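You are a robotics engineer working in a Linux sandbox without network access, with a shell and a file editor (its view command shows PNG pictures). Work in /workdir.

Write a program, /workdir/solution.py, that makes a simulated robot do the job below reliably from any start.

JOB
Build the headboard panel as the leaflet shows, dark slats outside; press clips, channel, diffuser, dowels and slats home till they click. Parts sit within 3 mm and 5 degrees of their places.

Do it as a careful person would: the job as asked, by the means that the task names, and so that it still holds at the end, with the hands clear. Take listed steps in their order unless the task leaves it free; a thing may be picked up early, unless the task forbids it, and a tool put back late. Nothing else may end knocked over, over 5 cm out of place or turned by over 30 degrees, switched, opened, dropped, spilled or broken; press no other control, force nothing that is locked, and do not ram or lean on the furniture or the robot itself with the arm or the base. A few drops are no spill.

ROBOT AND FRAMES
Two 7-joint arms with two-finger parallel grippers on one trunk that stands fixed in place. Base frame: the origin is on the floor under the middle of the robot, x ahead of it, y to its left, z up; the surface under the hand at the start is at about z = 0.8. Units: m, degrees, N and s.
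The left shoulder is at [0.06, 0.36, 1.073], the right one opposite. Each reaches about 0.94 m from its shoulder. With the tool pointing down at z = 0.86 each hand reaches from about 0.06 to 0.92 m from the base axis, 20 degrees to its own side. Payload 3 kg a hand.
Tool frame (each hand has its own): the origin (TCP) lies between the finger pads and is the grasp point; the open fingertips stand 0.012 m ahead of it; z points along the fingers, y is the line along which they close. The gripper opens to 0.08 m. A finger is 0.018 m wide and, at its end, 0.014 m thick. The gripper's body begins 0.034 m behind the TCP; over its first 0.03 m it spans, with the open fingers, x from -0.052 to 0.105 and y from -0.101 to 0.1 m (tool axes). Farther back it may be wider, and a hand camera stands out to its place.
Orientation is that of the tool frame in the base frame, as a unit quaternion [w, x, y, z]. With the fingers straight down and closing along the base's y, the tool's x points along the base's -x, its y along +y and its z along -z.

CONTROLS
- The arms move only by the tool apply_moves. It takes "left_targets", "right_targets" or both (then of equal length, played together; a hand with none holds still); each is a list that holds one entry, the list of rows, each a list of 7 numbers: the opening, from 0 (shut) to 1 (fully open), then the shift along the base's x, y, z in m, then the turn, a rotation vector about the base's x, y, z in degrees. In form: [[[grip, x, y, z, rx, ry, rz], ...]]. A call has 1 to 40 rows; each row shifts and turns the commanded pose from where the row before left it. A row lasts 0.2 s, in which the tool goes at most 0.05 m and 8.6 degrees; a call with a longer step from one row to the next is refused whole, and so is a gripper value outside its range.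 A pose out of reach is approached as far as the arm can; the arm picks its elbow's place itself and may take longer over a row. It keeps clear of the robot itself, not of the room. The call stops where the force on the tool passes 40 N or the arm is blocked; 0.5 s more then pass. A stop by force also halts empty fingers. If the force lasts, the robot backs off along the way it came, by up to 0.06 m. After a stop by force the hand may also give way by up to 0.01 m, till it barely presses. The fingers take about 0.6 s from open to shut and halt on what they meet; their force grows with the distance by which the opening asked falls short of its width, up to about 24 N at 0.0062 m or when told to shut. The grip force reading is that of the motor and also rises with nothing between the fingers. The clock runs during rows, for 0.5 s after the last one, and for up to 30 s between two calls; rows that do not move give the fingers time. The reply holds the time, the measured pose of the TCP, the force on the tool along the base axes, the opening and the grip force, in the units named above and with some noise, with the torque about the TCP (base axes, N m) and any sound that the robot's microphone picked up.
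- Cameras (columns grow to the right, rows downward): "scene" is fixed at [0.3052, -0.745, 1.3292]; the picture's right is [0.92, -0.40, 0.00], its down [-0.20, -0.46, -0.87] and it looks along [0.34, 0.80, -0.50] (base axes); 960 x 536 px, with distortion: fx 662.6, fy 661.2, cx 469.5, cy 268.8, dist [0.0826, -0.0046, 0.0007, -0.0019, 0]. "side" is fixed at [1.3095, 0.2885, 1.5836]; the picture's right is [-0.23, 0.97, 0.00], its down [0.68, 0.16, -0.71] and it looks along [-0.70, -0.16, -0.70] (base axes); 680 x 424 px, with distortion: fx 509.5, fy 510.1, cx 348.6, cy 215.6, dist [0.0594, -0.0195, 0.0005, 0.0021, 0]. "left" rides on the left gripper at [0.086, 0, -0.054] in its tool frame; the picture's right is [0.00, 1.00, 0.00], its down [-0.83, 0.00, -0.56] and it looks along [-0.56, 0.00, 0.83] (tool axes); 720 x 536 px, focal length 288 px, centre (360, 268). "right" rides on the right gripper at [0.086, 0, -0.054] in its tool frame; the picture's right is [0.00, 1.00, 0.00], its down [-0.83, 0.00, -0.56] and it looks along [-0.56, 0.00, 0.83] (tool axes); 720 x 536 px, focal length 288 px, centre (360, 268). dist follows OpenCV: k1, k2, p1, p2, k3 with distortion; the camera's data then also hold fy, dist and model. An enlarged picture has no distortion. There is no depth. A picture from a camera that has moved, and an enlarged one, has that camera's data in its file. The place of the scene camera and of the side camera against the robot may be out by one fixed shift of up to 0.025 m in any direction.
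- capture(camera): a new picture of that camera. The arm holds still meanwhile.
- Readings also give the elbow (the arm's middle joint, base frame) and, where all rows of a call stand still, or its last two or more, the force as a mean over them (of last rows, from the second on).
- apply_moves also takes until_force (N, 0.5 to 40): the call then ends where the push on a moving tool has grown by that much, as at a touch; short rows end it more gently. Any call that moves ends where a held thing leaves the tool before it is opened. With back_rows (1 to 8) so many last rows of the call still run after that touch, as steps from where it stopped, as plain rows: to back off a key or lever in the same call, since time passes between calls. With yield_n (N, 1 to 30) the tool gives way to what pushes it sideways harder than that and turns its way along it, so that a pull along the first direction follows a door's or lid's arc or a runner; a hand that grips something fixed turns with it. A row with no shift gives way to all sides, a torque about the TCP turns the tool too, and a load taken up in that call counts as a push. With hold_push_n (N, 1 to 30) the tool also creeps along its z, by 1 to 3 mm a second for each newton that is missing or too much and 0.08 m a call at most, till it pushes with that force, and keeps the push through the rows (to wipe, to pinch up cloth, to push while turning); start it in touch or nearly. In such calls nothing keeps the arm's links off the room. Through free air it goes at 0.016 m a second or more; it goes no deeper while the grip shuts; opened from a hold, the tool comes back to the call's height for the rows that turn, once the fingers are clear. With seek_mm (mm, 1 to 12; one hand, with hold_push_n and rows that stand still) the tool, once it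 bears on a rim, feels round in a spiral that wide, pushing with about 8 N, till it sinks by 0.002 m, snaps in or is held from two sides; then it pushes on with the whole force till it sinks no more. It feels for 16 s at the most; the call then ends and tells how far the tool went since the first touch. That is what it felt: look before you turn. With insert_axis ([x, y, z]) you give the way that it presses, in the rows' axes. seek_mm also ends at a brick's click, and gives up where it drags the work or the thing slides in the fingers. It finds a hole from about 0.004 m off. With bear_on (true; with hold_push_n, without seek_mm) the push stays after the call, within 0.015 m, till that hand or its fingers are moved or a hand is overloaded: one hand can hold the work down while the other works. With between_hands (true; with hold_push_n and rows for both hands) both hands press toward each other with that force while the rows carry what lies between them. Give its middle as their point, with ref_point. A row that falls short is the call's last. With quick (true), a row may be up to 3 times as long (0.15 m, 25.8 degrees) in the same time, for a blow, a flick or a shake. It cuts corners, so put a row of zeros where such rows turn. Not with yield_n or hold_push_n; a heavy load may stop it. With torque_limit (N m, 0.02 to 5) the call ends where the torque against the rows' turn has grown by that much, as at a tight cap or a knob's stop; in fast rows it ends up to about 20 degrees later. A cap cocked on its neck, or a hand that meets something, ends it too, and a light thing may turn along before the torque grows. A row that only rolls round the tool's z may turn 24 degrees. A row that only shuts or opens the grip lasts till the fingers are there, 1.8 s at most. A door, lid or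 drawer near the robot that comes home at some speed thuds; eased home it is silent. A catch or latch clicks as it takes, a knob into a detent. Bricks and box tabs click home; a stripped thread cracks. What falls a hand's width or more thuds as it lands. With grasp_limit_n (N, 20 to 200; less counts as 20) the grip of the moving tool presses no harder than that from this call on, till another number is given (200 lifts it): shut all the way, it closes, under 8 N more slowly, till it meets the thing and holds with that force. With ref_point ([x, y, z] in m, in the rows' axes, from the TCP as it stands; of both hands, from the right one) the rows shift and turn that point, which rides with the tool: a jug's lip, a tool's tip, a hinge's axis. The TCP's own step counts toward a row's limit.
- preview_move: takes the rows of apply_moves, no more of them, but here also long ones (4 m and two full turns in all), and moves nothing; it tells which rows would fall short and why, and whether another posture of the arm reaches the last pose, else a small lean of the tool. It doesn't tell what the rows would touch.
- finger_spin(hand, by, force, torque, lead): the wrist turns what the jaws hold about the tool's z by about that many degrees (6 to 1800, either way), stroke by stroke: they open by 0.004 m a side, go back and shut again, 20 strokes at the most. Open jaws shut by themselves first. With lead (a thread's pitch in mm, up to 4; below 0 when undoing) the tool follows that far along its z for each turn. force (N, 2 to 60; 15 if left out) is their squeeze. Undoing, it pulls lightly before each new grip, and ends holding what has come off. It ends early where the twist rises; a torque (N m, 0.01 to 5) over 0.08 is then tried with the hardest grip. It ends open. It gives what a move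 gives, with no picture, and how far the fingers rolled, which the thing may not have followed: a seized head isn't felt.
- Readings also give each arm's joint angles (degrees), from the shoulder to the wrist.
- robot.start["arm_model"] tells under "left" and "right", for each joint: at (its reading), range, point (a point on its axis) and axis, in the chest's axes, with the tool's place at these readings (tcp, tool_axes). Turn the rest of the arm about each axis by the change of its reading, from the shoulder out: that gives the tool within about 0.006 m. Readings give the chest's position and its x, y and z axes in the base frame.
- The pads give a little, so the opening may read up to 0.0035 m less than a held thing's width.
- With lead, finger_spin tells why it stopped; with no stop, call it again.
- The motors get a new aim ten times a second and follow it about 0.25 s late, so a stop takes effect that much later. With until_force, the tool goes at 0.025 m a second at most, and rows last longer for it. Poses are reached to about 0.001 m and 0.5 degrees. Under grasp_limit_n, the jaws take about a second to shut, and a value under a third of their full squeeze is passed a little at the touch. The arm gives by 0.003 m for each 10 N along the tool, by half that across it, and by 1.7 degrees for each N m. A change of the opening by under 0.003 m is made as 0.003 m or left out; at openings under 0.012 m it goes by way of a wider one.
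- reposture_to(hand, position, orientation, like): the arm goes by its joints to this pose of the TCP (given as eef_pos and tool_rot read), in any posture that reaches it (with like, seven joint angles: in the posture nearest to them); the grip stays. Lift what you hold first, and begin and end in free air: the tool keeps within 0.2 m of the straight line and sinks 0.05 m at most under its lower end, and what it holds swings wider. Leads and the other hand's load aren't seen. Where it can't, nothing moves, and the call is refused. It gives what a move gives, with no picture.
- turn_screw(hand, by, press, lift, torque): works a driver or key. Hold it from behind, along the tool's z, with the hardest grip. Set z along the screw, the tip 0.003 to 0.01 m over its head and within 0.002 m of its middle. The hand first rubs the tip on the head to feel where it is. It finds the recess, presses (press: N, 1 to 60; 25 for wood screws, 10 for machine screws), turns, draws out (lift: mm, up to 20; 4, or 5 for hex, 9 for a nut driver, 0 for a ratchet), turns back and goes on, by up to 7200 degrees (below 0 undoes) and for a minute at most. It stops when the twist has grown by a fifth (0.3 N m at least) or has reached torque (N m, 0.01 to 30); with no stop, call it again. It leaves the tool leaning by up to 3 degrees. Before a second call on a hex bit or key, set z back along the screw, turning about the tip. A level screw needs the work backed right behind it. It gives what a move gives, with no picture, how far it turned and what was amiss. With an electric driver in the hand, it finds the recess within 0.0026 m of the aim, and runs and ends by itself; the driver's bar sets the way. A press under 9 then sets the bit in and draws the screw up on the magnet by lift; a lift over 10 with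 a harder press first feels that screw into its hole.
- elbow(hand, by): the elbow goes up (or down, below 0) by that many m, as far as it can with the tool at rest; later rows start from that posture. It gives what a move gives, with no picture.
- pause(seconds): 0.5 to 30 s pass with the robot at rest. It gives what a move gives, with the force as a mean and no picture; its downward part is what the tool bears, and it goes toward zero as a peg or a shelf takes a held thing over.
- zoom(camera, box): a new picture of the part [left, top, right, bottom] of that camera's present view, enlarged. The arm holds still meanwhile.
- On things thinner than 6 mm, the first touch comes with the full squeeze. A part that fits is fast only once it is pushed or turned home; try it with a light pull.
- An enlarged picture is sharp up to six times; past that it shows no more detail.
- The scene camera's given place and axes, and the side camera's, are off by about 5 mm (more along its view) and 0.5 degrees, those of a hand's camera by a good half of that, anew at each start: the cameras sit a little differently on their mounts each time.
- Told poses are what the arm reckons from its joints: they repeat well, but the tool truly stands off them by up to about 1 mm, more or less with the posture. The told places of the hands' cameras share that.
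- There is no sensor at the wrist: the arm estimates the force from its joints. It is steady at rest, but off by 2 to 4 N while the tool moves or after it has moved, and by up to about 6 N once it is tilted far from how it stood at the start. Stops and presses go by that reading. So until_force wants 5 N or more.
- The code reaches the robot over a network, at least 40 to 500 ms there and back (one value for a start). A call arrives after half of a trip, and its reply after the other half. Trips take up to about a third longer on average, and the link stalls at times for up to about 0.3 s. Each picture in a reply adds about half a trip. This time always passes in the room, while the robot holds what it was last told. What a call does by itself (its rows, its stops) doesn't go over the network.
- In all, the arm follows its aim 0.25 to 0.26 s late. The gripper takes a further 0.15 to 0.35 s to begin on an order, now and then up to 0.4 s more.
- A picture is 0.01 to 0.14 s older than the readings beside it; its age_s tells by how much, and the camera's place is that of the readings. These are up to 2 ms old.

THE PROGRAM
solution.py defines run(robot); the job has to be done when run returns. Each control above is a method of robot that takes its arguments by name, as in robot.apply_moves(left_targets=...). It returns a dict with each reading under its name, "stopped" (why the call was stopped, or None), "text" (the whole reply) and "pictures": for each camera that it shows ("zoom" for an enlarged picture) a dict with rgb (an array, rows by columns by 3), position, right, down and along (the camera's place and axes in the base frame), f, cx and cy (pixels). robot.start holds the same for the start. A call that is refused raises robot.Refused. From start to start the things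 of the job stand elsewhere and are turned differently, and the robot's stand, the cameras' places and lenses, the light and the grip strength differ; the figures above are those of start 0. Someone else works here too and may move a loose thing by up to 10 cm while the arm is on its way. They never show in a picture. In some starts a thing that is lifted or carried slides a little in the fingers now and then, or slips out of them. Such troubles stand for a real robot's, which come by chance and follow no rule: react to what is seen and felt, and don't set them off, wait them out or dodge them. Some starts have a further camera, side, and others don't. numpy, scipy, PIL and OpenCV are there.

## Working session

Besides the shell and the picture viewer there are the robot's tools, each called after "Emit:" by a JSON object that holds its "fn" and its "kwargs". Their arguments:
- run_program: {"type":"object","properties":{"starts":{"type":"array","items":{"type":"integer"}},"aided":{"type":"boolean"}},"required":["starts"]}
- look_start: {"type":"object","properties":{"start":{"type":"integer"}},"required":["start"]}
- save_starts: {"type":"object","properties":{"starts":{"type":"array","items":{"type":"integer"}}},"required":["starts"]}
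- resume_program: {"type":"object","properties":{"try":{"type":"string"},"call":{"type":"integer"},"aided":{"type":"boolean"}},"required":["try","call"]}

Start 0 reads:
clock: 0.0
left_eef_pos: [0.5817, 0.3545, 1.0749]
left_tool_rot: [0.0, 0.0, 1.0, 0.0]
left_wrist_force: [0.0, 0.0, 0.0]
left_wrist_torque: [0.0, 0.0, 0.0]
left_gripper_width: 0.08
left_grasp_force: 0.1
left_joint angles: [0.8, -4.5, -0.2, 123.3, 0.0, 61.2, 0.6]
left_elbow: [0.1171, 0.36, 1.3951]
right_eef_pos: [0.5302, -0.1752, 1.1229]
right_tool_rot: [0.001, 0.0, 1.0, 0.0]
right_wrist_force: [0.0, 0.0, 0.0]
right_wrist_torque: [0.0, 0.0, 0.0]
right_gripper_width: 0.08
right_grasp_force: 0.0
right_joint angles: [15.7, -9.4, 5.5, 121.5, 0.9, 67.7, 20.8]
right_elbow: [0.086, -0.3441, 1.3981]
chest position: [0.0, -0.0, 1.0729]
chest axes: [[1.0, 0.0, 0.0], [0.0, 1.0, 0.0], [0.0, 0.0, 1.0]]
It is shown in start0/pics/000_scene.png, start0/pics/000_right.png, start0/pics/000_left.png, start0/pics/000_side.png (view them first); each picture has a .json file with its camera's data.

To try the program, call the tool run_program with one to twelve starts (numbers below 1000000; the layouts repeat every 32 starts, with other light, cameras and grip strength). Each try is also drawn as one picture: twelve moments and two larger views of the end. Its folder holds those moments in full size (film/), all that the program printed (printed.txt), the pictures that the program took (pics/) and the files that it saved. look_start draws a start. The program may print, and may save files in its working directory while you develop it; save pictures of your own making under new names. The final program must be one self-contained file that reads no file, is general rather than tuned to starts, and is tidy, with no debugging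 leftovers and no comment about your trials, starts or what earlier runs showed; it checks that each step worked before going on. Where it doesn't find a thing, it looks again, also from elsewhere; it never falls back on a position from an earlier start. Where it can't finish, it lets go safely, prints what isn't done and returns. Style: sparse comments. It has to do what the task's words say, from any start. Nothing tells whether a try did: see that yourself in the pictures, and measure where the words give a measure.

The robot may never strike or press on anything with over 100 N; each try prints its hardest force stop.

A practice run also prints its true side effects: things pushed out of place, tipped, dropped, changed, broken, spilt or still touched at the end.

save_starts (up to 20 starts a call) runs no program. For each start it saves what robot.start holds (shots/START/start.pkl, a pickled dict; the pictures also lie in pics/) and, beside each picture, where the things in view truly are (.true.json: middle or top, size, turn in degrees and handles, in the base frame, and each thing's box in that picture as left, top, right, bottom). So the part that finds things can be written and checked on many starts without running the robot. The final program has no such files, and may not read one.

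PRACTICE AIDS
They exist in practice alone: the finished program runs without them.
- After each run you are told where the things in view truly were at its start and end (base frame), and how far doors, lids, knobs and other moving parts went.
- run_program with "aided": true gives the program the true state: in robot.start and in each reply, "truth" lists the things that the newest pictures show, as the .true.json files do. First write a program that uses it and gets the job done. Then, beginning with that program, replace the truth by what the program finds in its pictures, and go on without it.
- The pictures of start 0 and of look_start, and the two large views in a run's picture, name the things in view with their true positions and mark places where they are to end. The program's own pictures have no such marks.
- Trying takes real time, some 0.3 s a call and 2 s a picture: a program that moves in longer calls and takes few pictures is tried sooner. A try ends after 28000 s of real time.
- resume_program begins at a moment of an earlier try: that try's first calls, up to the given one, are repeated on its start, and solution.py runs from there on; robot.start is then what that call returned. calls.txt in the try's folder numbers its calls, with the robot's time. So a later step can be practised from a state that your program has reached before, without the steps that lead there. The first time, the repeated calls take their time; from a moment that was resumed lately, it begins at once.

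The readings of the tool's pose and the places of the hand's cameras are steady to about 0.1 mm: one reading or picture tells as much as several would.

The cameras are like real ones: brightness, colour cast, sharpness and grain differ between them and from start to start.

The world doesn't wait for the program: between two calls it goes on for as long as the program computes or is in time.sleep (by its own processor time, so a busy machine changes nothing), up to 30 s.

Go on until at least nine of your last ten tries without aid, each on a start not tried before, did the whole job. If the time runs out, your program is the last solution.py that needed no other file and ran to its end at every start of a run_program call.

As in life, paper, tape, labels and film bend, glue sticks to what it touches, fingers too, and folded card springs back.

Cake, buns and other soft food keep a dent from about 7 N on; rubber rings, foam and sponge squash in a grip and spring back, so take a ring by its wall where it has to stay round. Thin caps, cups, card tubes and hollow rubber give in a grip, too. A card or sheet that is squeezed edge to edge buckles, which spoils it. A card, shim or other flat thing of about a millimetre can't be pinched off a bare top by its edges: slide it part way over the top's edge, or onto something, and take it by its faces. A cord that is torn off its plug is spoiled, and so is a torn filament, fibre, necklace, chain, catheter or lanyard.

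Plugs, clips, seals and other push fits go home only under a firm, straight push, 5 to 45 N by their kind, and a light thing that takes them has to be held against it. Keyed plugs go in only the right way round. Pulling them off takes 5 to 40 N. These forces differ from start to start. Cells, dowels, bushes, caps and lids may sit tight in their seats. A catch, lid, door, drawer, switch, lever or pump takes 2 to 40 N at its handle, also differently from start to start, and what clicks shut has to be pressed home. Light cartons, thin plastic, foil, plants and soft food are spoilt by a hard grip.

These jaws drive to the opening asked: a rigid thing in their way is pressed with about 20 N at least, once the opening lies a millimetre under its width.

```bash
cd /workdir; ls -laR . | head -50; cat start0/pics/*.json; nproc; free -g; python3 -c "import cv2, scipy, numpy; print(cv2.__version__, scipy.__version__, numpy.__version__)"
```

```text
.:
total 16
drwxr-xr-x  4 agent agent 4096 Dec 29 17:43 .
drwxr-xr-x 22 root  root  4096 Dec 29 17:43 ..
drwxr-xr-x  2 agent agent 4096 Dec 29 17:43 pics
drwxr-xr-x  3 agent agent 4096 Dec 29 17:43 start0

./pics:
total 8
drwxr-xr-x 2 agent agent 4096 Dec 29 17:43 .
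drwxr-xr-x 4 agent agent 4096 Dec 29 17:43 ..

./start0:
total 12
drwxr-xr-x 3 agent agent 4096 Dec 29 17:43 .
drwxr-xr-x 4 agent agent 4096 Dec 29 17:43 ..
drwxr-xr-x 2 agent agent 4096 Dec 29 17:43 pics

./start0/pics:
total 2208
drwxr-xr-x 2 agent agent   4096 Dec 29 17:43 .
drwxr-xr-x 3 agent agent   4096 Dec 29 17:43 ..
-rw-r--r-- 1 agent agent    196 Jan  1  1970 000_left.json
-rw-r--r-- 1 agent agent 575886 Jan  1  1970 000_left.png
-rw-r--r-- 1 agent agent    197 Jan  1  1970 000_right.json
-rw-r--r-- 1 agent agent 482952 Jan  1  1970 000_right.png
-rw-r--r-- 1 agent agent    275 Jan  1  1970 000_scene.json
-rw-r--r-- 1 agent agent 739433 Jan  1  1970 000_scene.png
-rw-r--r-- 1 agent agent    276 Jan  1  1970 000_side.json
-rw-r--r-- 1 agent agent 430248 Jan  1  1970 000_side.png
{"position": [0.4946, 0.3546, 1.1285], "right": [-0.0029, 1.0, -0.0002], "down": [0.8269, 0.0024, 0.5624], "along": [0.5624, 0.0015, -0.8269], "f": 288.1, "cx": 360.0, "cy": 268.0, "age_s": 0.026}{"position": [0.4449, -0.1753, 1.1777], "right": [-0.0014, 1.0, -0.0001], "down": [0.8254, 0.0012, 0.5647], "along": [0.5647, 0.0007, -0.8254], "f": 288.1, "cx": 360.0, "cy": 268.0, "age_s": 0.014}{"position": [0.3052, -0.745, 1.3292], "right": [0.9187, -0.395, 0.0], "down": [-0.1968, -0.4577, -0.867], "along": [0.3425, 0.7965, -0.4982], "f": 662.6, "cx": 469.5, "cy": 268.8, "fy": 661.2, "dist": [0.0826, -0.0046, 0.0007, -0.0019, 0], "model": "radial", "age_s": 0.066}{"position": [1.3095, 0.2885, 1.5836], "right": [-0.2254, 0.9743, 0.0], "down": [0.6815, 0.1577, -0.7146], "along": [-0.6962, -0.1611, -0.6995], "f": 509.5, "cx": 348.6, "cy": 215.6, "fy": 510.1, "dist": [0.0594, -0.0195, 0.0005, 0.0021, 0], "model": "radial", "age_s": 0.099}2
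               total        used        free      shared  buff/cache   available
Mem:               3           0           3           0           0           3
Swap:              0           0           0
4.12.0 1.16.1 2.3.5
```

View /workdir/start0/pics/000_scene.png

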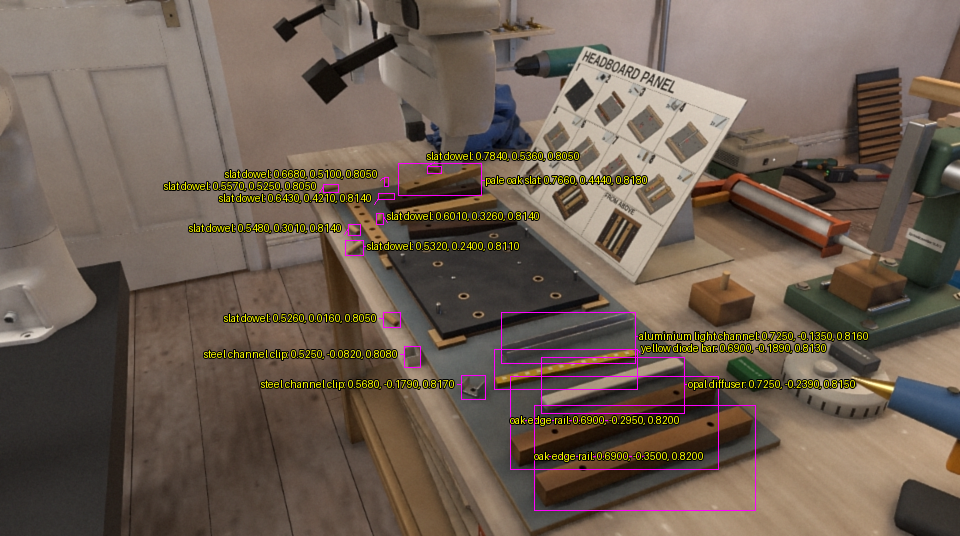

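View /workdir/start0/pics/000_right.png

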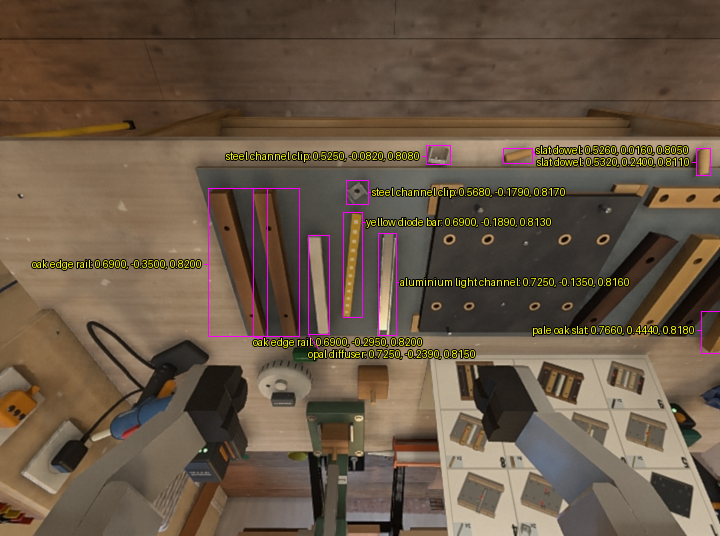

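View /workdir/start0/pics/000_left.png

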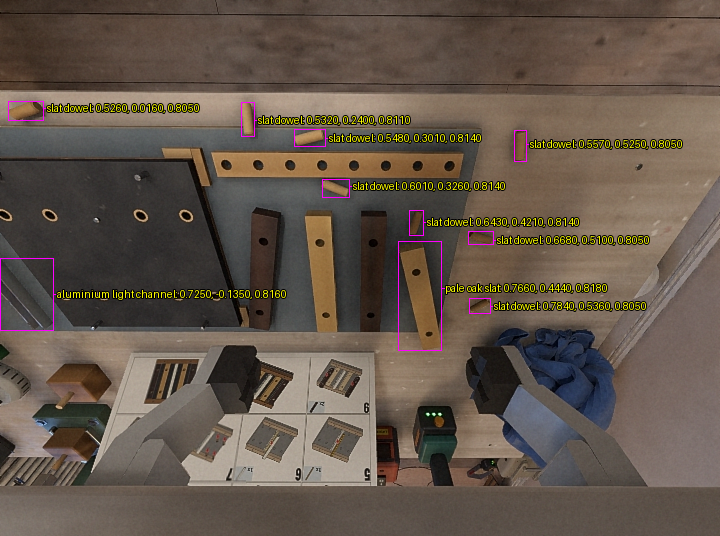

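View /workdir/start0/pics/000_side.png

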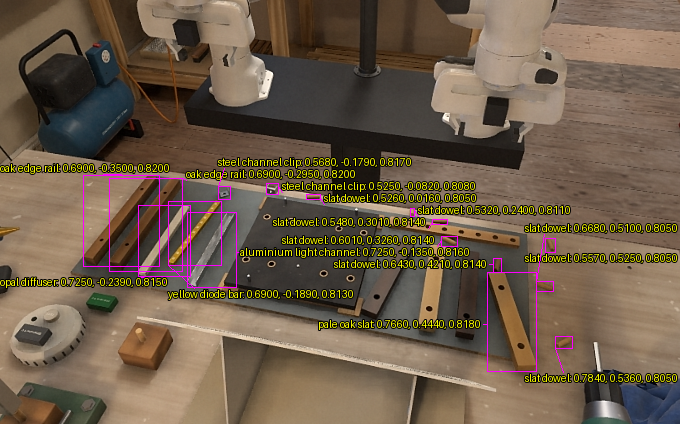

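Emit:
{"fn": "save_starts", "kwargs": {"starts": [0,1,2,3,4,5,6,7,8,9,10,11,12,13,14,15]}}

```text
shots/0: start.pkl, pics/000_scene.true.json, pics/000_right.true.json, pics/000_left.true.json, pics/000_side.true.json
shots/1: start.pkl, pics/000_scene.true.json, pics/000_right.true.json, pics/000_left.true.json, pics/000_side.true.json
shots/2: start.pkl, pics/000_scene.true.json, pics/000_right.true.json, pics/000_left.true.json, pics/000_side.true.json
shots/3: start.pkl, pics/000_scene.true.json, pics/000_right.true.json, pics/000_left.true.json, pics/000_side.true.json
shots/4: start.pkl, pics/000_scene.true.json, pics/000_right.true.json, pics/000_left.true.json, pics/000_side.true.json
shots/5: start.pkl, pics/000_scene.true.json, pics/000_right.true.json, pics/000_left.true.json, pics/000_side.true.json
shots/6: start.pkl, pics/000_scene.true.json, pics/000_right.true.json, pics/000_left.true.json, pics/000_side.true.json
shots/7: start.pkl, pics/000_scene.true.json, pics/000_right.true.json, pics/000_left.true.json, pics/000_side.true.json
shots/8: start.pkl, pics/000_scene.true.json, pics/000_right.true.json, pics/000_left.true.json, pics/000_side.true.json
shots/9: start.pkl, pics/000_scene.true.json, pics/000_right.true.json, pics/000_left.true.json, pics/000_side.true.json
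shots/10: start.pkl, pics/000_scene.true.json, pics/000_right.true.json, pics/000_left.true.json, pics/000_side.true.json
shots/11: start.pkl, pics/000_scene.true.json, pics/000_right.true.json, pics/000_left.true.json, pics/000_side.true.json
shots/12: start.pkl, pics/000_scene.true.json, pics/000_right.true.json, pics/000_left.true.json, pics/000_side.true.json
shots/13: start.pkl, pics/000_scene.true.json, pics/000_right.true.json, pics/000_left.true.json, pics/000_side.true.json
shots/14: start.pkl, pics/000_scene.true.json, pics/000_right.true.json, pics/000_left.true.json, pics/000_side.true.json
shots/15: start.pkl, pics/000_scene.true.json, pics/000_right.true.json, pics/000_left.true.json, pics/000_side.true.json
```

```bash
cd /workdir; cat > solution.py <<'EOF'
import numpy as np
from PIL import Image
def run(robot):
    print({k:v for k,v in robot.start.items() if k not in('pictures',)})
    for i,b in enumerate([[510,30,760,290],[540,50,660,150],[620,70,740,170],[520,110,640,220],[590,140,710,270]]):
        r=robot.zoom(camera='scene',box=b)
        print(r['text'])
        Image.fromarray(r['pictures']['zoom']['rgb']).save(f'z{i}.png')
EOF
```

```text
(no output)
```

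Emit:
{"fn": "run_program", "kwargs": {"starts": [0], "aided": true}}

```text
start 0: the program ran to its end; ended at 2 s after 5 calls; force stops 0; side effects: none; picture: runs/002_start0/film.png
truly, at the start (base frame, m): oak edge rail middle [0.69, -0.295, 0.82], turned 0.0 degrees; oak edge rail middle [0.69, -0.35, 0.82], turned 0.0 degrees; yellow diode bar middle [0.69, -0.189, 0.813], turned -96.0 degrees; steel channel clip middle [0.525, -0.082, 0.808], turned -97.0 degrees; steel channel clip middle [0.568, -0.179, 0.817], turned -54.0 degrees; aluminium light channel middle [0.725, -0.135, 0.816], turned -90.0 degrees; opal diffuser middle [0.725, -0.239, 0.815], turned -90.0 degrees; slat dowel middle [0.557, 0.525, 0.805], turned 105.0 degrees; slat dowel middle [0.784, 0.536, 0.805], turned 42.0 degrees; slat dowel middle [0.643, 0.421, 0.814], turned 80.0 degrees; slat dowel middle [0.668, 0.51, 0.805], turned 162.0 degrees; slat dowel middle [0.532, 0.24, 0.811], turned 143.0 degrees; slat dowel middle [0.548, 0.301, 0.814], turned 14.0 degrees; slat dowel middle [0.601, 0.326, 0.814], turned -22.0 degrees; slat dowel middle [0.526, 0.016, 0.805], turned 16.0 degrees; pale oak slat middle [0.766, 0.444, 0.818], turned 106.0 degrees
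truly, at the end (base frame, m): oak edge rail middle [0.69, -0.295, 0.82], turned 0.0 degrees; oak edge rail middle [0.69, -0.35, 0.82], turned 0.0 degrees; yellow diode bar middle [0.69, -0.189, 0.813], turned -96.0 degrees; steel channel clip middle [0.525, -0.082, 0.808], turned -97.0 degrees; steel channel clip middle [0.568, -0.179, 0.817], turned -54.0 degrees; aluminium light channel middle [0.725, -0.135, 0.816], turned -90.0 degrees; opal diffuser middle [0.725, -0.239, 0.815], turned -90.0 degrees; slat dowel middle [0.557, 0.525, 0.805], turned 105.0 degrees; slat dowel middle [0.784, 0.536, 0.805], turned 42.0 degrees; slat dowel middle [0.643, 0.421, 0.814], turned 80.0 degrees; slat dowel middle [0.668, 0.51, 0.805], turned 162.0 degrees; slat dowel middle [0.532, 0.24, 0.811], turned 143.0 degrees; slat dowel middle [0.548, 0.301, 0.814], turned 14.0 degrees; slat dowel middle [0.601, 0.326, 0.814], turned -22.0 degrees; slat dowel middle [0.526, 0.016, 0.805], turned 16.0 degrees; pale oak slat middle [0.766, 0.444, 0.818], turned 106.0 degrees
 'size': [0.01, 0.01, 0.03], 'yaw': 162.0, 'tilt': 90, 'foot_top_z': [0.8, 0.81]}, {'name': 'slat dowel', 'centre': [0.532, 0.24, 0.811], 'size': [0.01, 0.01, 0.03], 'yaw': 143.0, 'tilt': 117, 'foot_top_z': [0.798, 0.823]}, {'name': 'slat dowel', 'centre': [0.548, 0.301, 0.814], 'size': [0.01, 0.01, 0.03], 'yaw': 14.0, 'tilt': 90, 'foot_top_z': [0.808, 0.82]}, {'name': 'slat dowel', 'centre': [0.601, 0.326, 0.814], 'size': [0.01, 0.01, 0.03], 'yaw': -22.0, 'tilt': 90, 'foot_top_z': [0.808, 0.82]}, {'name': 'slat dowel', 'centre': [0.526, 0.016, 0.805], 'size': [0.01, 0.01, 0.03], 'yaw': 16.0, 'tilt': 90, 'foot_top_z': [0.8, 0.81]}, {'name': 'pale oak slat', 'centre': [0.766, 0.444, 0.818], 'size': [0.03, 0.19, 0.018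], 'yaw': 106.0, 'tilt': 0, 'foot_top_z': [0.809, 0.827]}], 'arm_model': {'left': {'at': [0.81, -4.5, -0.22, 123.28, 0.0, 61.23, 0.62], 'range': [[-164.0, 164.0], [-99.0, 99.0], [-164.0, 164.0], [6.0, 174.0], [-164.0, 164.0], [-33.0, 179.0], [-209.0, 119.0]], 'point': [[0.06, 0.36, 0.0], [0.06, 0.36, 0.0], [0.0352, 0.3603, 0.315], [0.1174, 0.3595, 0.3215], [0.4937, 0.3556, 0.209], [0.4937, 0.3556, 0.209], [0.5817, 0.3546, 0.1019]], 'axis': [[0.0, 0.0, -1.0], [0.0141, 0.9999, 0.0], [0.0785, -0.0011, -0.9969], [0.0103, 0.9999, -0.0003], [-0.8765, 0.0092, 0.4814], [0.0104, 0.9999, -0.0003], [0.0002, 0.0003, 1.0]], 'slides': [False, False, False, False, False, False, False], 'tcp': [0.5817, 0.3546, 0.0019], 'tool_axes': [[-1.0, -0.0005, 0.0002], [-0.0005, 1.0, -0.0003], [-0.0002, -0.0003, -1.0]]}, 'right': {'at': [15.66, -9.41, 5.5, 121.51, 0.89, 67.74, 20.8], 'range': [[-164.0, 164.0], [-99.0, 99.0], [-164.0, 164.0], [6.0, 174.0], [-164.0, 164.0], [-33.0, 179.0], [-209.0, 119.0]], 'point': [[0.06, -0.36, 0.0], [0.06, -0.36, 0.0], [0.0103, -0.374, 0.3117], [0.0861, -0.3445, 0.3252], [0.4474, -0.2063, 0.2568], [0.4474, -0.2063, 0.2568], [0.5299, -0.1752, 0.15]], 'axis': [[0.0, 0.0, 1.0], [-0.27, 0.9629, 0.0], [-0.1574, -0.0441, 0.9865], [-0.3598, 0.9329, -0.0157], [0.8663, 0.3278, -0.3769], [-0.3544, 0.9351, -0.0013], [0.0024, -0.0005, -1.0]], 'slides': [False, False, False, False, False, False, False], 'tcp': [0.5302, -0.1752, 0.05], 'tool_axes': [[-1.0, 0.0008, -0.0024], [0.0008, 1.0, -0.0005], [0.0024, -0.0005, -1.0]]}}}
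2.08 times; it has an f, cx and cy of its own
5.42 times; it has an f, cx and cy of its own
5.40 times; it has an f, cx and cy of its own
4.90 times; it has an f, cx and cy of its own
4.14 times; it has an f, cx and cy of its own
```

```bash
cd /workdir; ls -R runs/002_start0 | head -50; cat runs/002_start0/printed.txt | head -c 6000; echo; cat shots/0/pics/000_scene.true.json
```

```text
runs/002_start0:
calls.txt
film
film.png
pics
printed.txt
solution.py
z0.png
z1.png
z2.png
z3.png
z4.png

runs/002_start0/film:
00_0s.png
01_0s.png
02_0s.png
03_0s.png
04_0s.png
05_0s.png
06_2s.png
07_2s.png
08_2s.png
09_2s.png
10_2s.png
11_2s.png

runs/002_start0/pics:
000_left.json
000_left.png
000_right.json
000_right.png
000_scene.json
000_scene.png
000_side.json
000_side.png
001_zoom.json
001_zoom.png
002_zoom.json
002_zoom.png
003_zoom.json
003_zoom.png
004_zoom.json
004_zoom.png
005_zoom.json
005_zoom.png
{'stopped': None, 'text': 'clock: 0.0\nleft_eef_pos: [0.5817, 0.3545, 1.0749]\nleft_tool_rot: [0.0, 0.0, 1.0, 0.0]\nleft_wrist_force: [0.0, 0.0, 0.0]\nleft_wrist_torque: [0.0, 0.0, 0.0]\nleft_gripper_width: 0.08\nleft_grasp_force: 0.1\nleft_joint angles: [0.8, -4.5, -0.2, 123.3, 0.0, 61.2, 0.6]\nleft_elbow: [0.1171, 0.36, 1.3951]\nright_eef_pos: [0.5302, -0.1752, 1.1229]\nright_tool_rot: [0.001, 0.0, 1.0, 0.0]\nright_wrist_force: [0.0, 0.0, 0.0]\nright_wrist_torque: [0.0, 0.0, 0.0]\nright_gripper_width: 0.08\nright_grasp_force: 0.0\nright_joint angles: [15.7, -9.4, 5.5, 121.5, 0.9, 67.7, 20.8]\nright_elbow: [0.086, -0.3441, 1.3981]\nchest position: [0.0, -0.0, 1.0729]\nchest axes: [[1.0, 0.0, 0.0], [0.0, 1.0, 0.0], [0.0, 0.0, 1.0]]', 'clock': 0.0, 'left_eef_pos': [0.5817, 0.3545, 1.0749], 'left_tool_rot': [0.0, 0.0, 1.0, 0.0], 'left_wrist_force': [0.0, 0.0, 0.0], 'left_wrist_torque':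 [0.0, 0.0, 0.0], 'left_gripper_width': 0.08, 'left_grasp_force': 0.1, 'left_joint angles': [0.8, -4.5, -0.2, 123.3, 0.0, 61.2, 0.6], 'left_elbow': [0.1171, 0.36, 1.3951], 'right_eef_pos': [0.5302, -0.1752, 1.1229], 'right_tool_rot': [0.001, 0.0, 1.0, 0.0], 'right_wrist_force': [0.0, 0.0, 0.0], 'right_wrist_torque': [0.0, 0.0, 0.0], 'right_gripper_width': 0.08, 'right_grasp_force': 0.0, 'right_joint angles': [15.7, -9.4, 5.5, 121.5, 0.9, 67.7, 20.8], 'right_elbow': [0.086, -0.3441, 1.3981], 'chest position': [0.0, -0.0, 1.0729], 'chest axes': [[1.0, 0.0, 0.0], [0.0, 1.0, 0.0], [0.0, 0.0, 1.0]], 'truth': [{'name': 'oak edge rail', 'centre': [0.69, -0.295, 0.82], 'size': [0.25, 0.022, 0.022], 'yaw': 0.0, 'tilt': 0, 'foot_top_z': [0.809, 0.831]}, {'name': 'oak edge rail', 'centre': [0.69, -0.35, 0.82], 'size': [0.25, 0.022, 0.022], 'yaw': 0.0, 'tilt': 0, 'foot_top_z': [0.809, 0.831]}, {'name': 'yellow diode bar', 'centre': [0.69, -0.189, 0.813], 'size': [0.012, 0.186, 0.008], 'yaw': -96.0, 'tilt': 0, 'foot_top_z': [0.809, 0.817]}, {'name': 'steel channel clip', 'centre': [0.525, -0.082, 0.808], 'size': [0.023, 0.016, 0.016], 'yaw': -97.0, 'tilt': 90, 'foot_top_z': [0.8, 0.816]}, {'name': 'steel channel clip', 'centre': [0.568, -0.179, 0.817], 'size': [0.023, 0.016, 0.016], 'yaw': -54.0, 'tilt': 0, 'foot_top_z': [0.809, 0.825]}, {'name': 'aluminium light channel', 'centre': [0.725, -0.135, 0.816], 'size': [0.018, 0.19, 0.015], 'yaw': -90.0, 'tilt': 0, 'foot_top_z': [0.809, 0.824]}, {'name': 'opal diffuser', 'centre': [0.725, -0.239, 0.815], 'size': [0.018, 0.19, 0.013], 'yaw': -90.0, 'tilt': 0, 'foot_top_z': [0.809, 0.822]}, {'name': 'slat dowel', 'centre': [0.557, 0.525, 0.805], 'size': [0.01, 0.01, 0.03], 'yaw': 105.0, 'tilt': 90, 'foot_top_z': [0.8, 0.81]}, {'name': 'slat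 dowel', 'centre': [0.784, 0.536, 0.805], 'size': [0.01, 0.01, 0.03], 'yaw': 42.0, 'tilt': 90, 'foot_top_z': [0.8, 0.81]}, {'name': 'slat dowel', 'centre': [0.643, 0.421, 0.814], 'size': [0.01, 0.01, 0.03], 'yaw': 80.0, 'tilt': 90, 'foot_top_z': [0.808, 0.82]}, {'name': 'slat dowel', 'centre': [0.668, 0.51, 0.805], 'size': [0.01, 0.01, 0.03], 'yaw': 162.0, 'tilt': 90, 'foot_top_z': [0.8, 0.81]}, {'name': 'slat dowel', 'centre': [0.532, 0.24, 0.811], 'size': [0.01, 0.01, 0.03], 'yaw': 143.0, 'tilt': 117, 'foot_top_z': [0.798, 0.823]}, {'name': 'slat dowel', 'centre': [0.548, 0.301, 0.814], 'size': [0.01, 0.01, 0.03], 'yaw': 14.0, 'tilt': 90, 'foot_top_z': [0.808, 0.82]}, {'name': 'slat dowel', 'centre': [0.601, 0.326, 0.814], 'size': [0.01, 0.01, 0.03], 'yaw': -22.0, 'tilt': 90, 'foot_top_z': [0.808, 0.82]}, {'name': 'slat dowel', 'centre': [0.526, 0.016, 0.805], 'size': [0.01, 0.01, 0.03], 'yaw': 16.0, 'tilt': 90, 'foot_top_z': [0.8, 0.81]}, {'name': 'pale oak slat', 'centre': [0.766, 0.444, 0.818], 'size': [0.03, 0.19, 0.018], 'yaw': 106.0, 'tilt': 0, 'foot_top_z': [0.809, 0.827]}], 'arm_model': {'left': {'at': [0.81, -4.5, -0.22, 123.28, 0.0, 61.23, 0.62], 'range': [[-164.0, 164.0], [-99.0, 99.0], [-164.0, 164.0], [6.0, 174.0], [-164.0, 164.0], [-33.0, 179.0], [-209.0, 119.0]], 'point': [[0.06, 0.36, 0.0], [0.06, 0.36, 0.0], [0.0352, 0.3603, 0.315], [0.1174, 0.3595, 0.3215], [0.4937, 0.3556, 0.209], [0.4937, 0.3556, 0.209], [0.5817, 0.3546, 0.1019]], 'axis': [[0.0, 0.0, -1.0], [0.0141, 0.9999, 0.0], [0.0785, -0.0011, -0.9969], [0.0103, 0.9999, -0.0003], [-0.8765, 0.0092, 0.4814], [0.0104, 0.9999, -0.0003], [0.0002, 0.0003, 1.0]], 'slides': [False, False, False, False, False, False, False], 'tcp': [0.5817, 0.3546, 0.0019], 'tool_axes': [[-1.0, -0.0005, 0.0002], [-0.0005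, 1.0, -0.0003], [-0.0002, -0.0003, -1.0]]}, 'right': {'at': [15.66, -9.41, 5.5, 121.51, 0.89, 67.74, 20.8], 'range': [[-164.0, 164.0], [-99.0, 99.0], [-164.0, 164.0], [6.0, 174.0], [-164.0, 164.0], [-33.0, 179.0], [-209.0, 119.0]], 'point': [[0.06, -0.36, 0.0], [0.06, -0.36, 0.0], [0.0103, -0.374, 0.3117], [0.0861, -0.3445, 0.3252], [0.4474, -0.2063, 0.2568], [0.4474, -0.2063, 0.2568], [0.5299, -0.1752, 0.15]], 'axis': [[0.0, 0.0, 1.0], [-0.27, 0.9629, 0.0], [-0.1574, -0.0441, 0.9865], [-0.3598, 0.9329, -0.0157], [0.8663, 0.3278, -0.3769], [-0.3544, 0.9351, -0.0013], [0.0024, -0.0005, -1.0]], 'slides': [False, False, False, False, False, False, False], 'tcp': [0.5302, -0.1752, 0.05], 'tool_axes': [[-1.0, 0.0008, -0.0024], [0.0008, 1.0, -0.0005], [0.0024, -0.0005, -1.0]]}}}
2.08 times; it has an f, cx and cy of its own
5.42 times; it has an f, cx and cy of its own
5.40 times; it has an f, cx and cy of its own
4.90 times; it has an f, cx and cy of its own
4.14 times; it has an f, cx and cy of its own

{"time_s": 0.0, "things": [{"name": "oak edge rail", "centre": [0.69, -0.295, 0.82], "size": [0.25, 0.022, 0.022], "yaw": 0.0, "tilt": 0, "foot_top_z": [0.809, 0.831], "box": [510, 376, 718, 469]}, {"name": "oak edge rail", "centre": [0.69, -0.35, 0.82], "size": [0.25, 0.022, 0.022], "yaw": 0.0, "tilt": 0, "foot_top_z": [0.809, 0.831], "box": [534, 405, 755, 510]}, {"name": "yellow diode bar", "centre": [0.69, -0.189, 0.813], "size": [0.012, 0.186, 0.008], "yaw": -96.0, "tilt": 0, "foot_top_z": [0.809, 0.817], "box": [494, 349, 637, 389]}, {"name": "steel channel clip", "centre": [0.525, -0.082, 0.808], "size": [0.023, 0.016, 0.016], "yaw": -97.0, "tilt": 90, "foot_top_z": [0.8, 0.816], "box": [404, 346, 420, 367]}, {"name": "steel channel clip", "centre": [0.568, -0.179, 0.817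], "size": [0.023, 0.016, 0.016], "yaw": -54.0, "tilt": 0, "foot_top_z": [0.809, 0.825], "box": [461, 375, 485, 399]}, {"name": "aluminium light channel", "centre": [0.725, -0.135, 0.816], "size": [0.018, 0.19, 0.015], "yaw": -90.0, "tilt": 0, "foot_top_z": [0.809, 0.824], "box": [501, 312, 635, 363]}, {"name": "opal diffuser", "centre": [0.725, -0.239, 0.815], "size": [0.018, 0.19, 0.013], "yaw": -90.0, "tilt": 0, "foot_top_z": [0.809, 0.822], "box": [541, 357, 684, 413]}, {"name": "slat dowel", "centre": [0.557, 0.525, 0.805], "size": [0.01, 0.01, 0.03], "yaw": 105.0, "tilt": 90, "foot_top_z": [0.8, 0.81], "box": [323, 184, 338, 192]}, {"name": "slat dowel", "centre": [0.784, 0.536, 0.805], "size": [0.01, 0.01, 0.03], "yaw": 42.0, "tilt": 90, "foot_top_z": [0.8, 0.81], "box": [427, 166, 441, 173]}, {"name": "slat dowel", "centre": [0.643, 0.421, 0.814], "size": [0.01, 0.01, 0.03], "yaw": 80.0, "tilt": 90, "foot_top_z": [0.808, 0.82], "box": [378, 193, 394, 199]}, {"name": "slat dowel", "centre": [0.668, 0.51, 0.805], "size": [0.01, 0.01, 0.03], "yaw": 162.0, "tilt": 90, "foot_top_z": [0.8, 0.81], "box": [384, 177, 388, 186]}, {"name": "slat dowel", "centre": [0.532, 0.24, 0.811], "size": [0.01, 0.01, 0.03], "yaw": 143.0, "tilt": 117, "foot_top_z": [0.798, 0.823], "box": [345, 240, 363, 255]}, {"name": "slat dowel", "centre": [0.548, 0.301, 0.814], "size": [0.01, 0.01, 0.03], "yaw": 14.0, "tilt": 90, "foot_top_z": [0.808, 0.82], "box": [348, 224, 360, 235]}, {"name": "slat dowel", "centre": [0.601, 0.326, 0.814], "size": [0.01, 0.01, 0.03], "yaw": -22.0, "tilt": 90, "foot_top_z": [0.808, 0.82], "box": [376, 213, 383, 224]}, {"name": "slat dowel", "centre": [0.526, 0.016, 0.805], "size": [0.01, 0.01, 0.03], "yaw": 16.0, "tilt": 90, "foot_top_z": [0.8, 0.81], "box": [383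, 312, 400, 327]}, {"name": "pale oak slat", "centre": [0.766, 0.444, 0.818], "size": [0.03, 0.19, 0.018], "yaw": 106.0, "tilt": 0, "foot_top_z": [0.809, 0.827], "box": [398, 163, 481, 195]}]}
```

View /workdir/runs/002_start0/film.png

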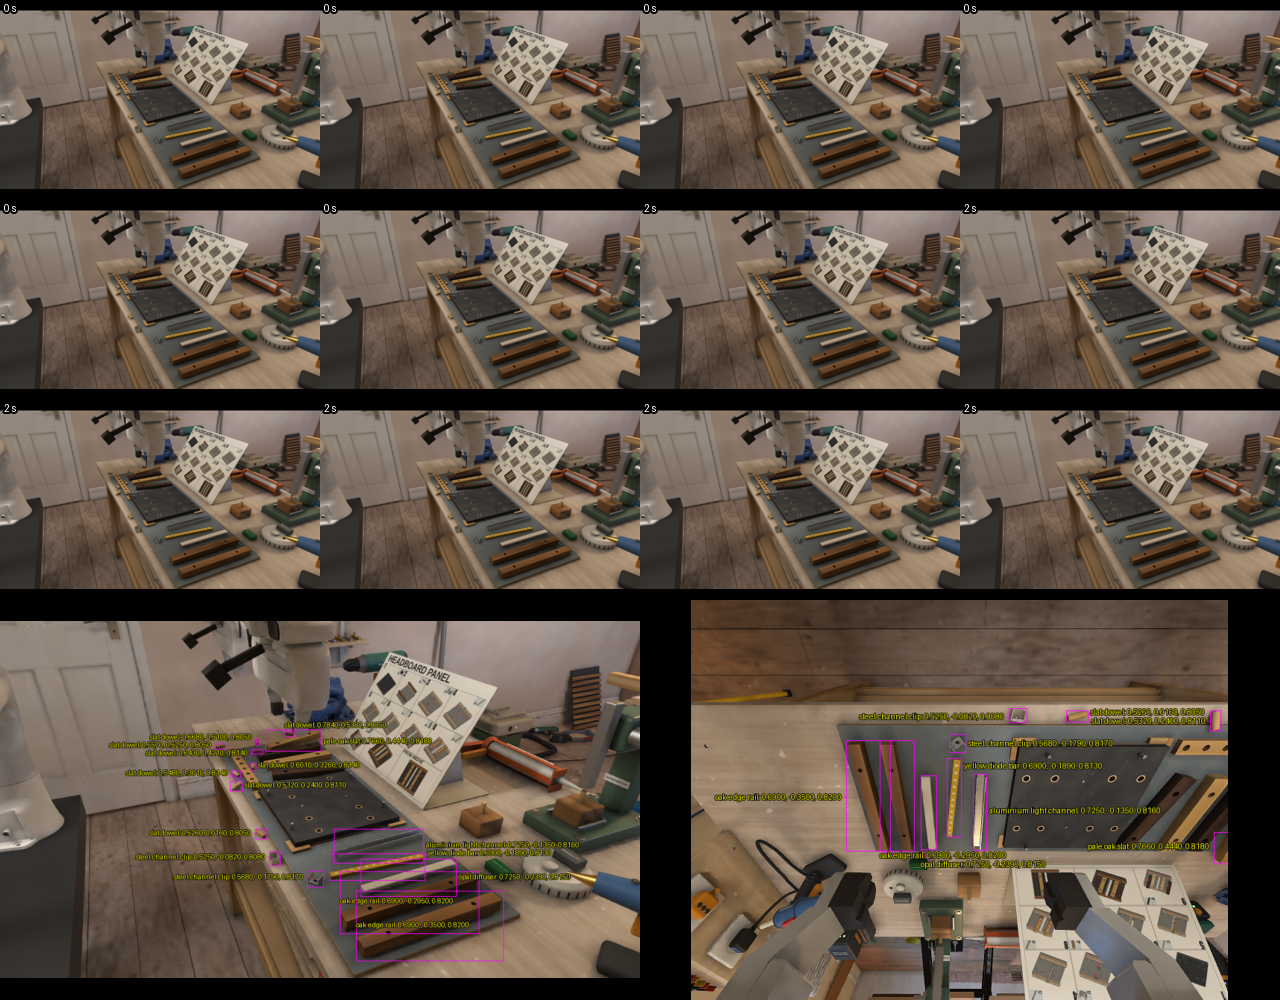

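View /workdir/runs/002_start0/z0.png

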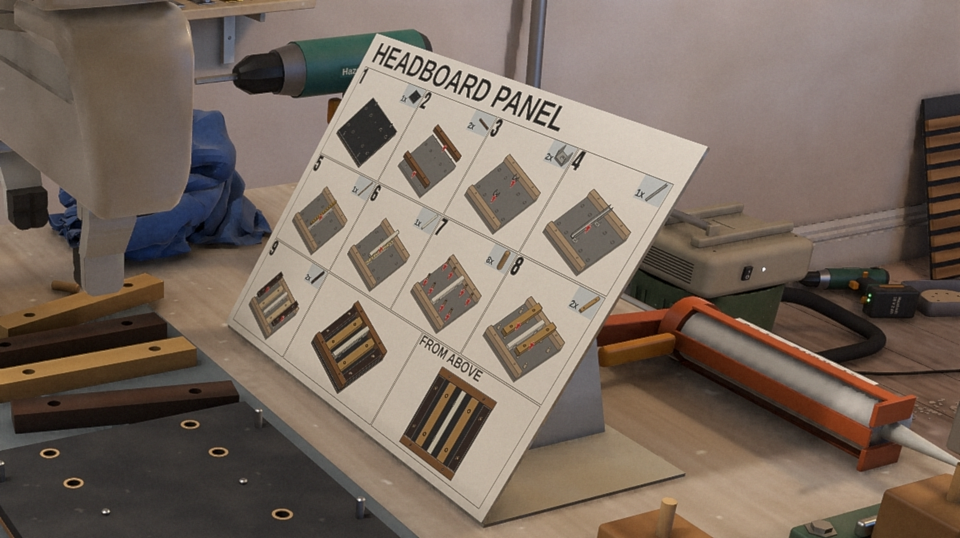

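View /workdir/runs/002_start0/z1.png

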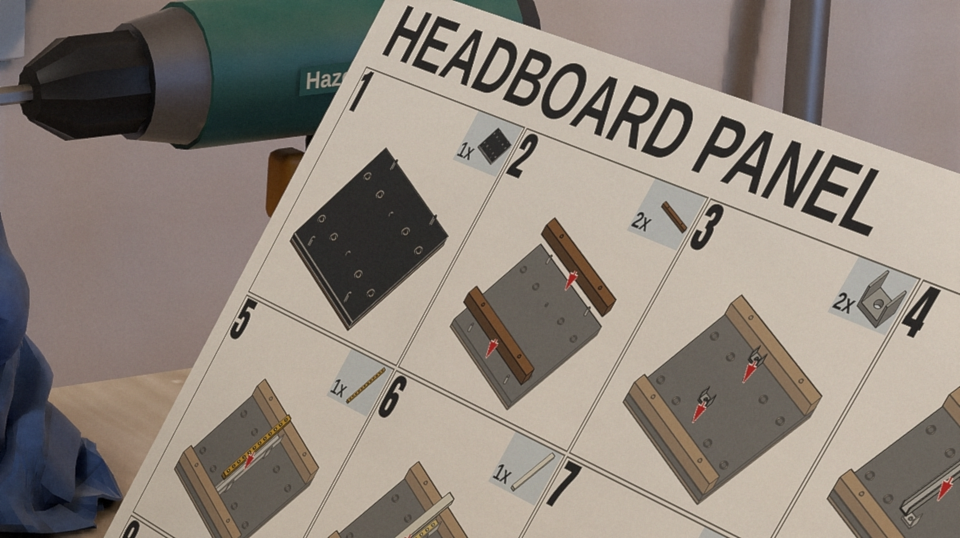

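```bash
cd /workdir; cat > montage.py <<'EOF'
import sys, numpy as np
from PIL import Image, ImageDraw
def montage(files, cols, out, w=None):
    ims=[Image.open(f).convert('RGB') if isinstance(f,str) else Image.fromarray(f) for f in files]
    w=w or ims[0].width
    ims=[i.resize((w,int(i.height*w/i.width)),Image.LANCZOS) for i in ims]
    h=max(i.height for i in ims)
    rows=(len(ims)+cols-1)//cols
    M=Image.new('RGB',(w*cols,h*rows))
    for k,i in enumerate(ims):
        if isinstance(files[k],str): ImageDraw.Draw(i).text((3,3),files[k][-34:],fill=(255,255,0))
        M.paste(i,((k%cols)*w,(k//cols)*h))
    M.save(out)
if __name__=='__main__':
    montage(sys.argv[4:],int(sys.argv[2]),sys.argv[1],int(sys.argv[3]))
EOF
python3 montage.py m.png 4 480 $(for i in $(seq 0 15); do echo shots/$i/pics/000_scene.png; done); ls shots/1/pics
```

```text
000_left.json
000_left.png
000_left.true.json
000_right.json
000_right.png
000_right.true.json
000_scene.json
000_scene.png
000_scene.true.json
000_side.json
000_side.png
000_side.true.json
```

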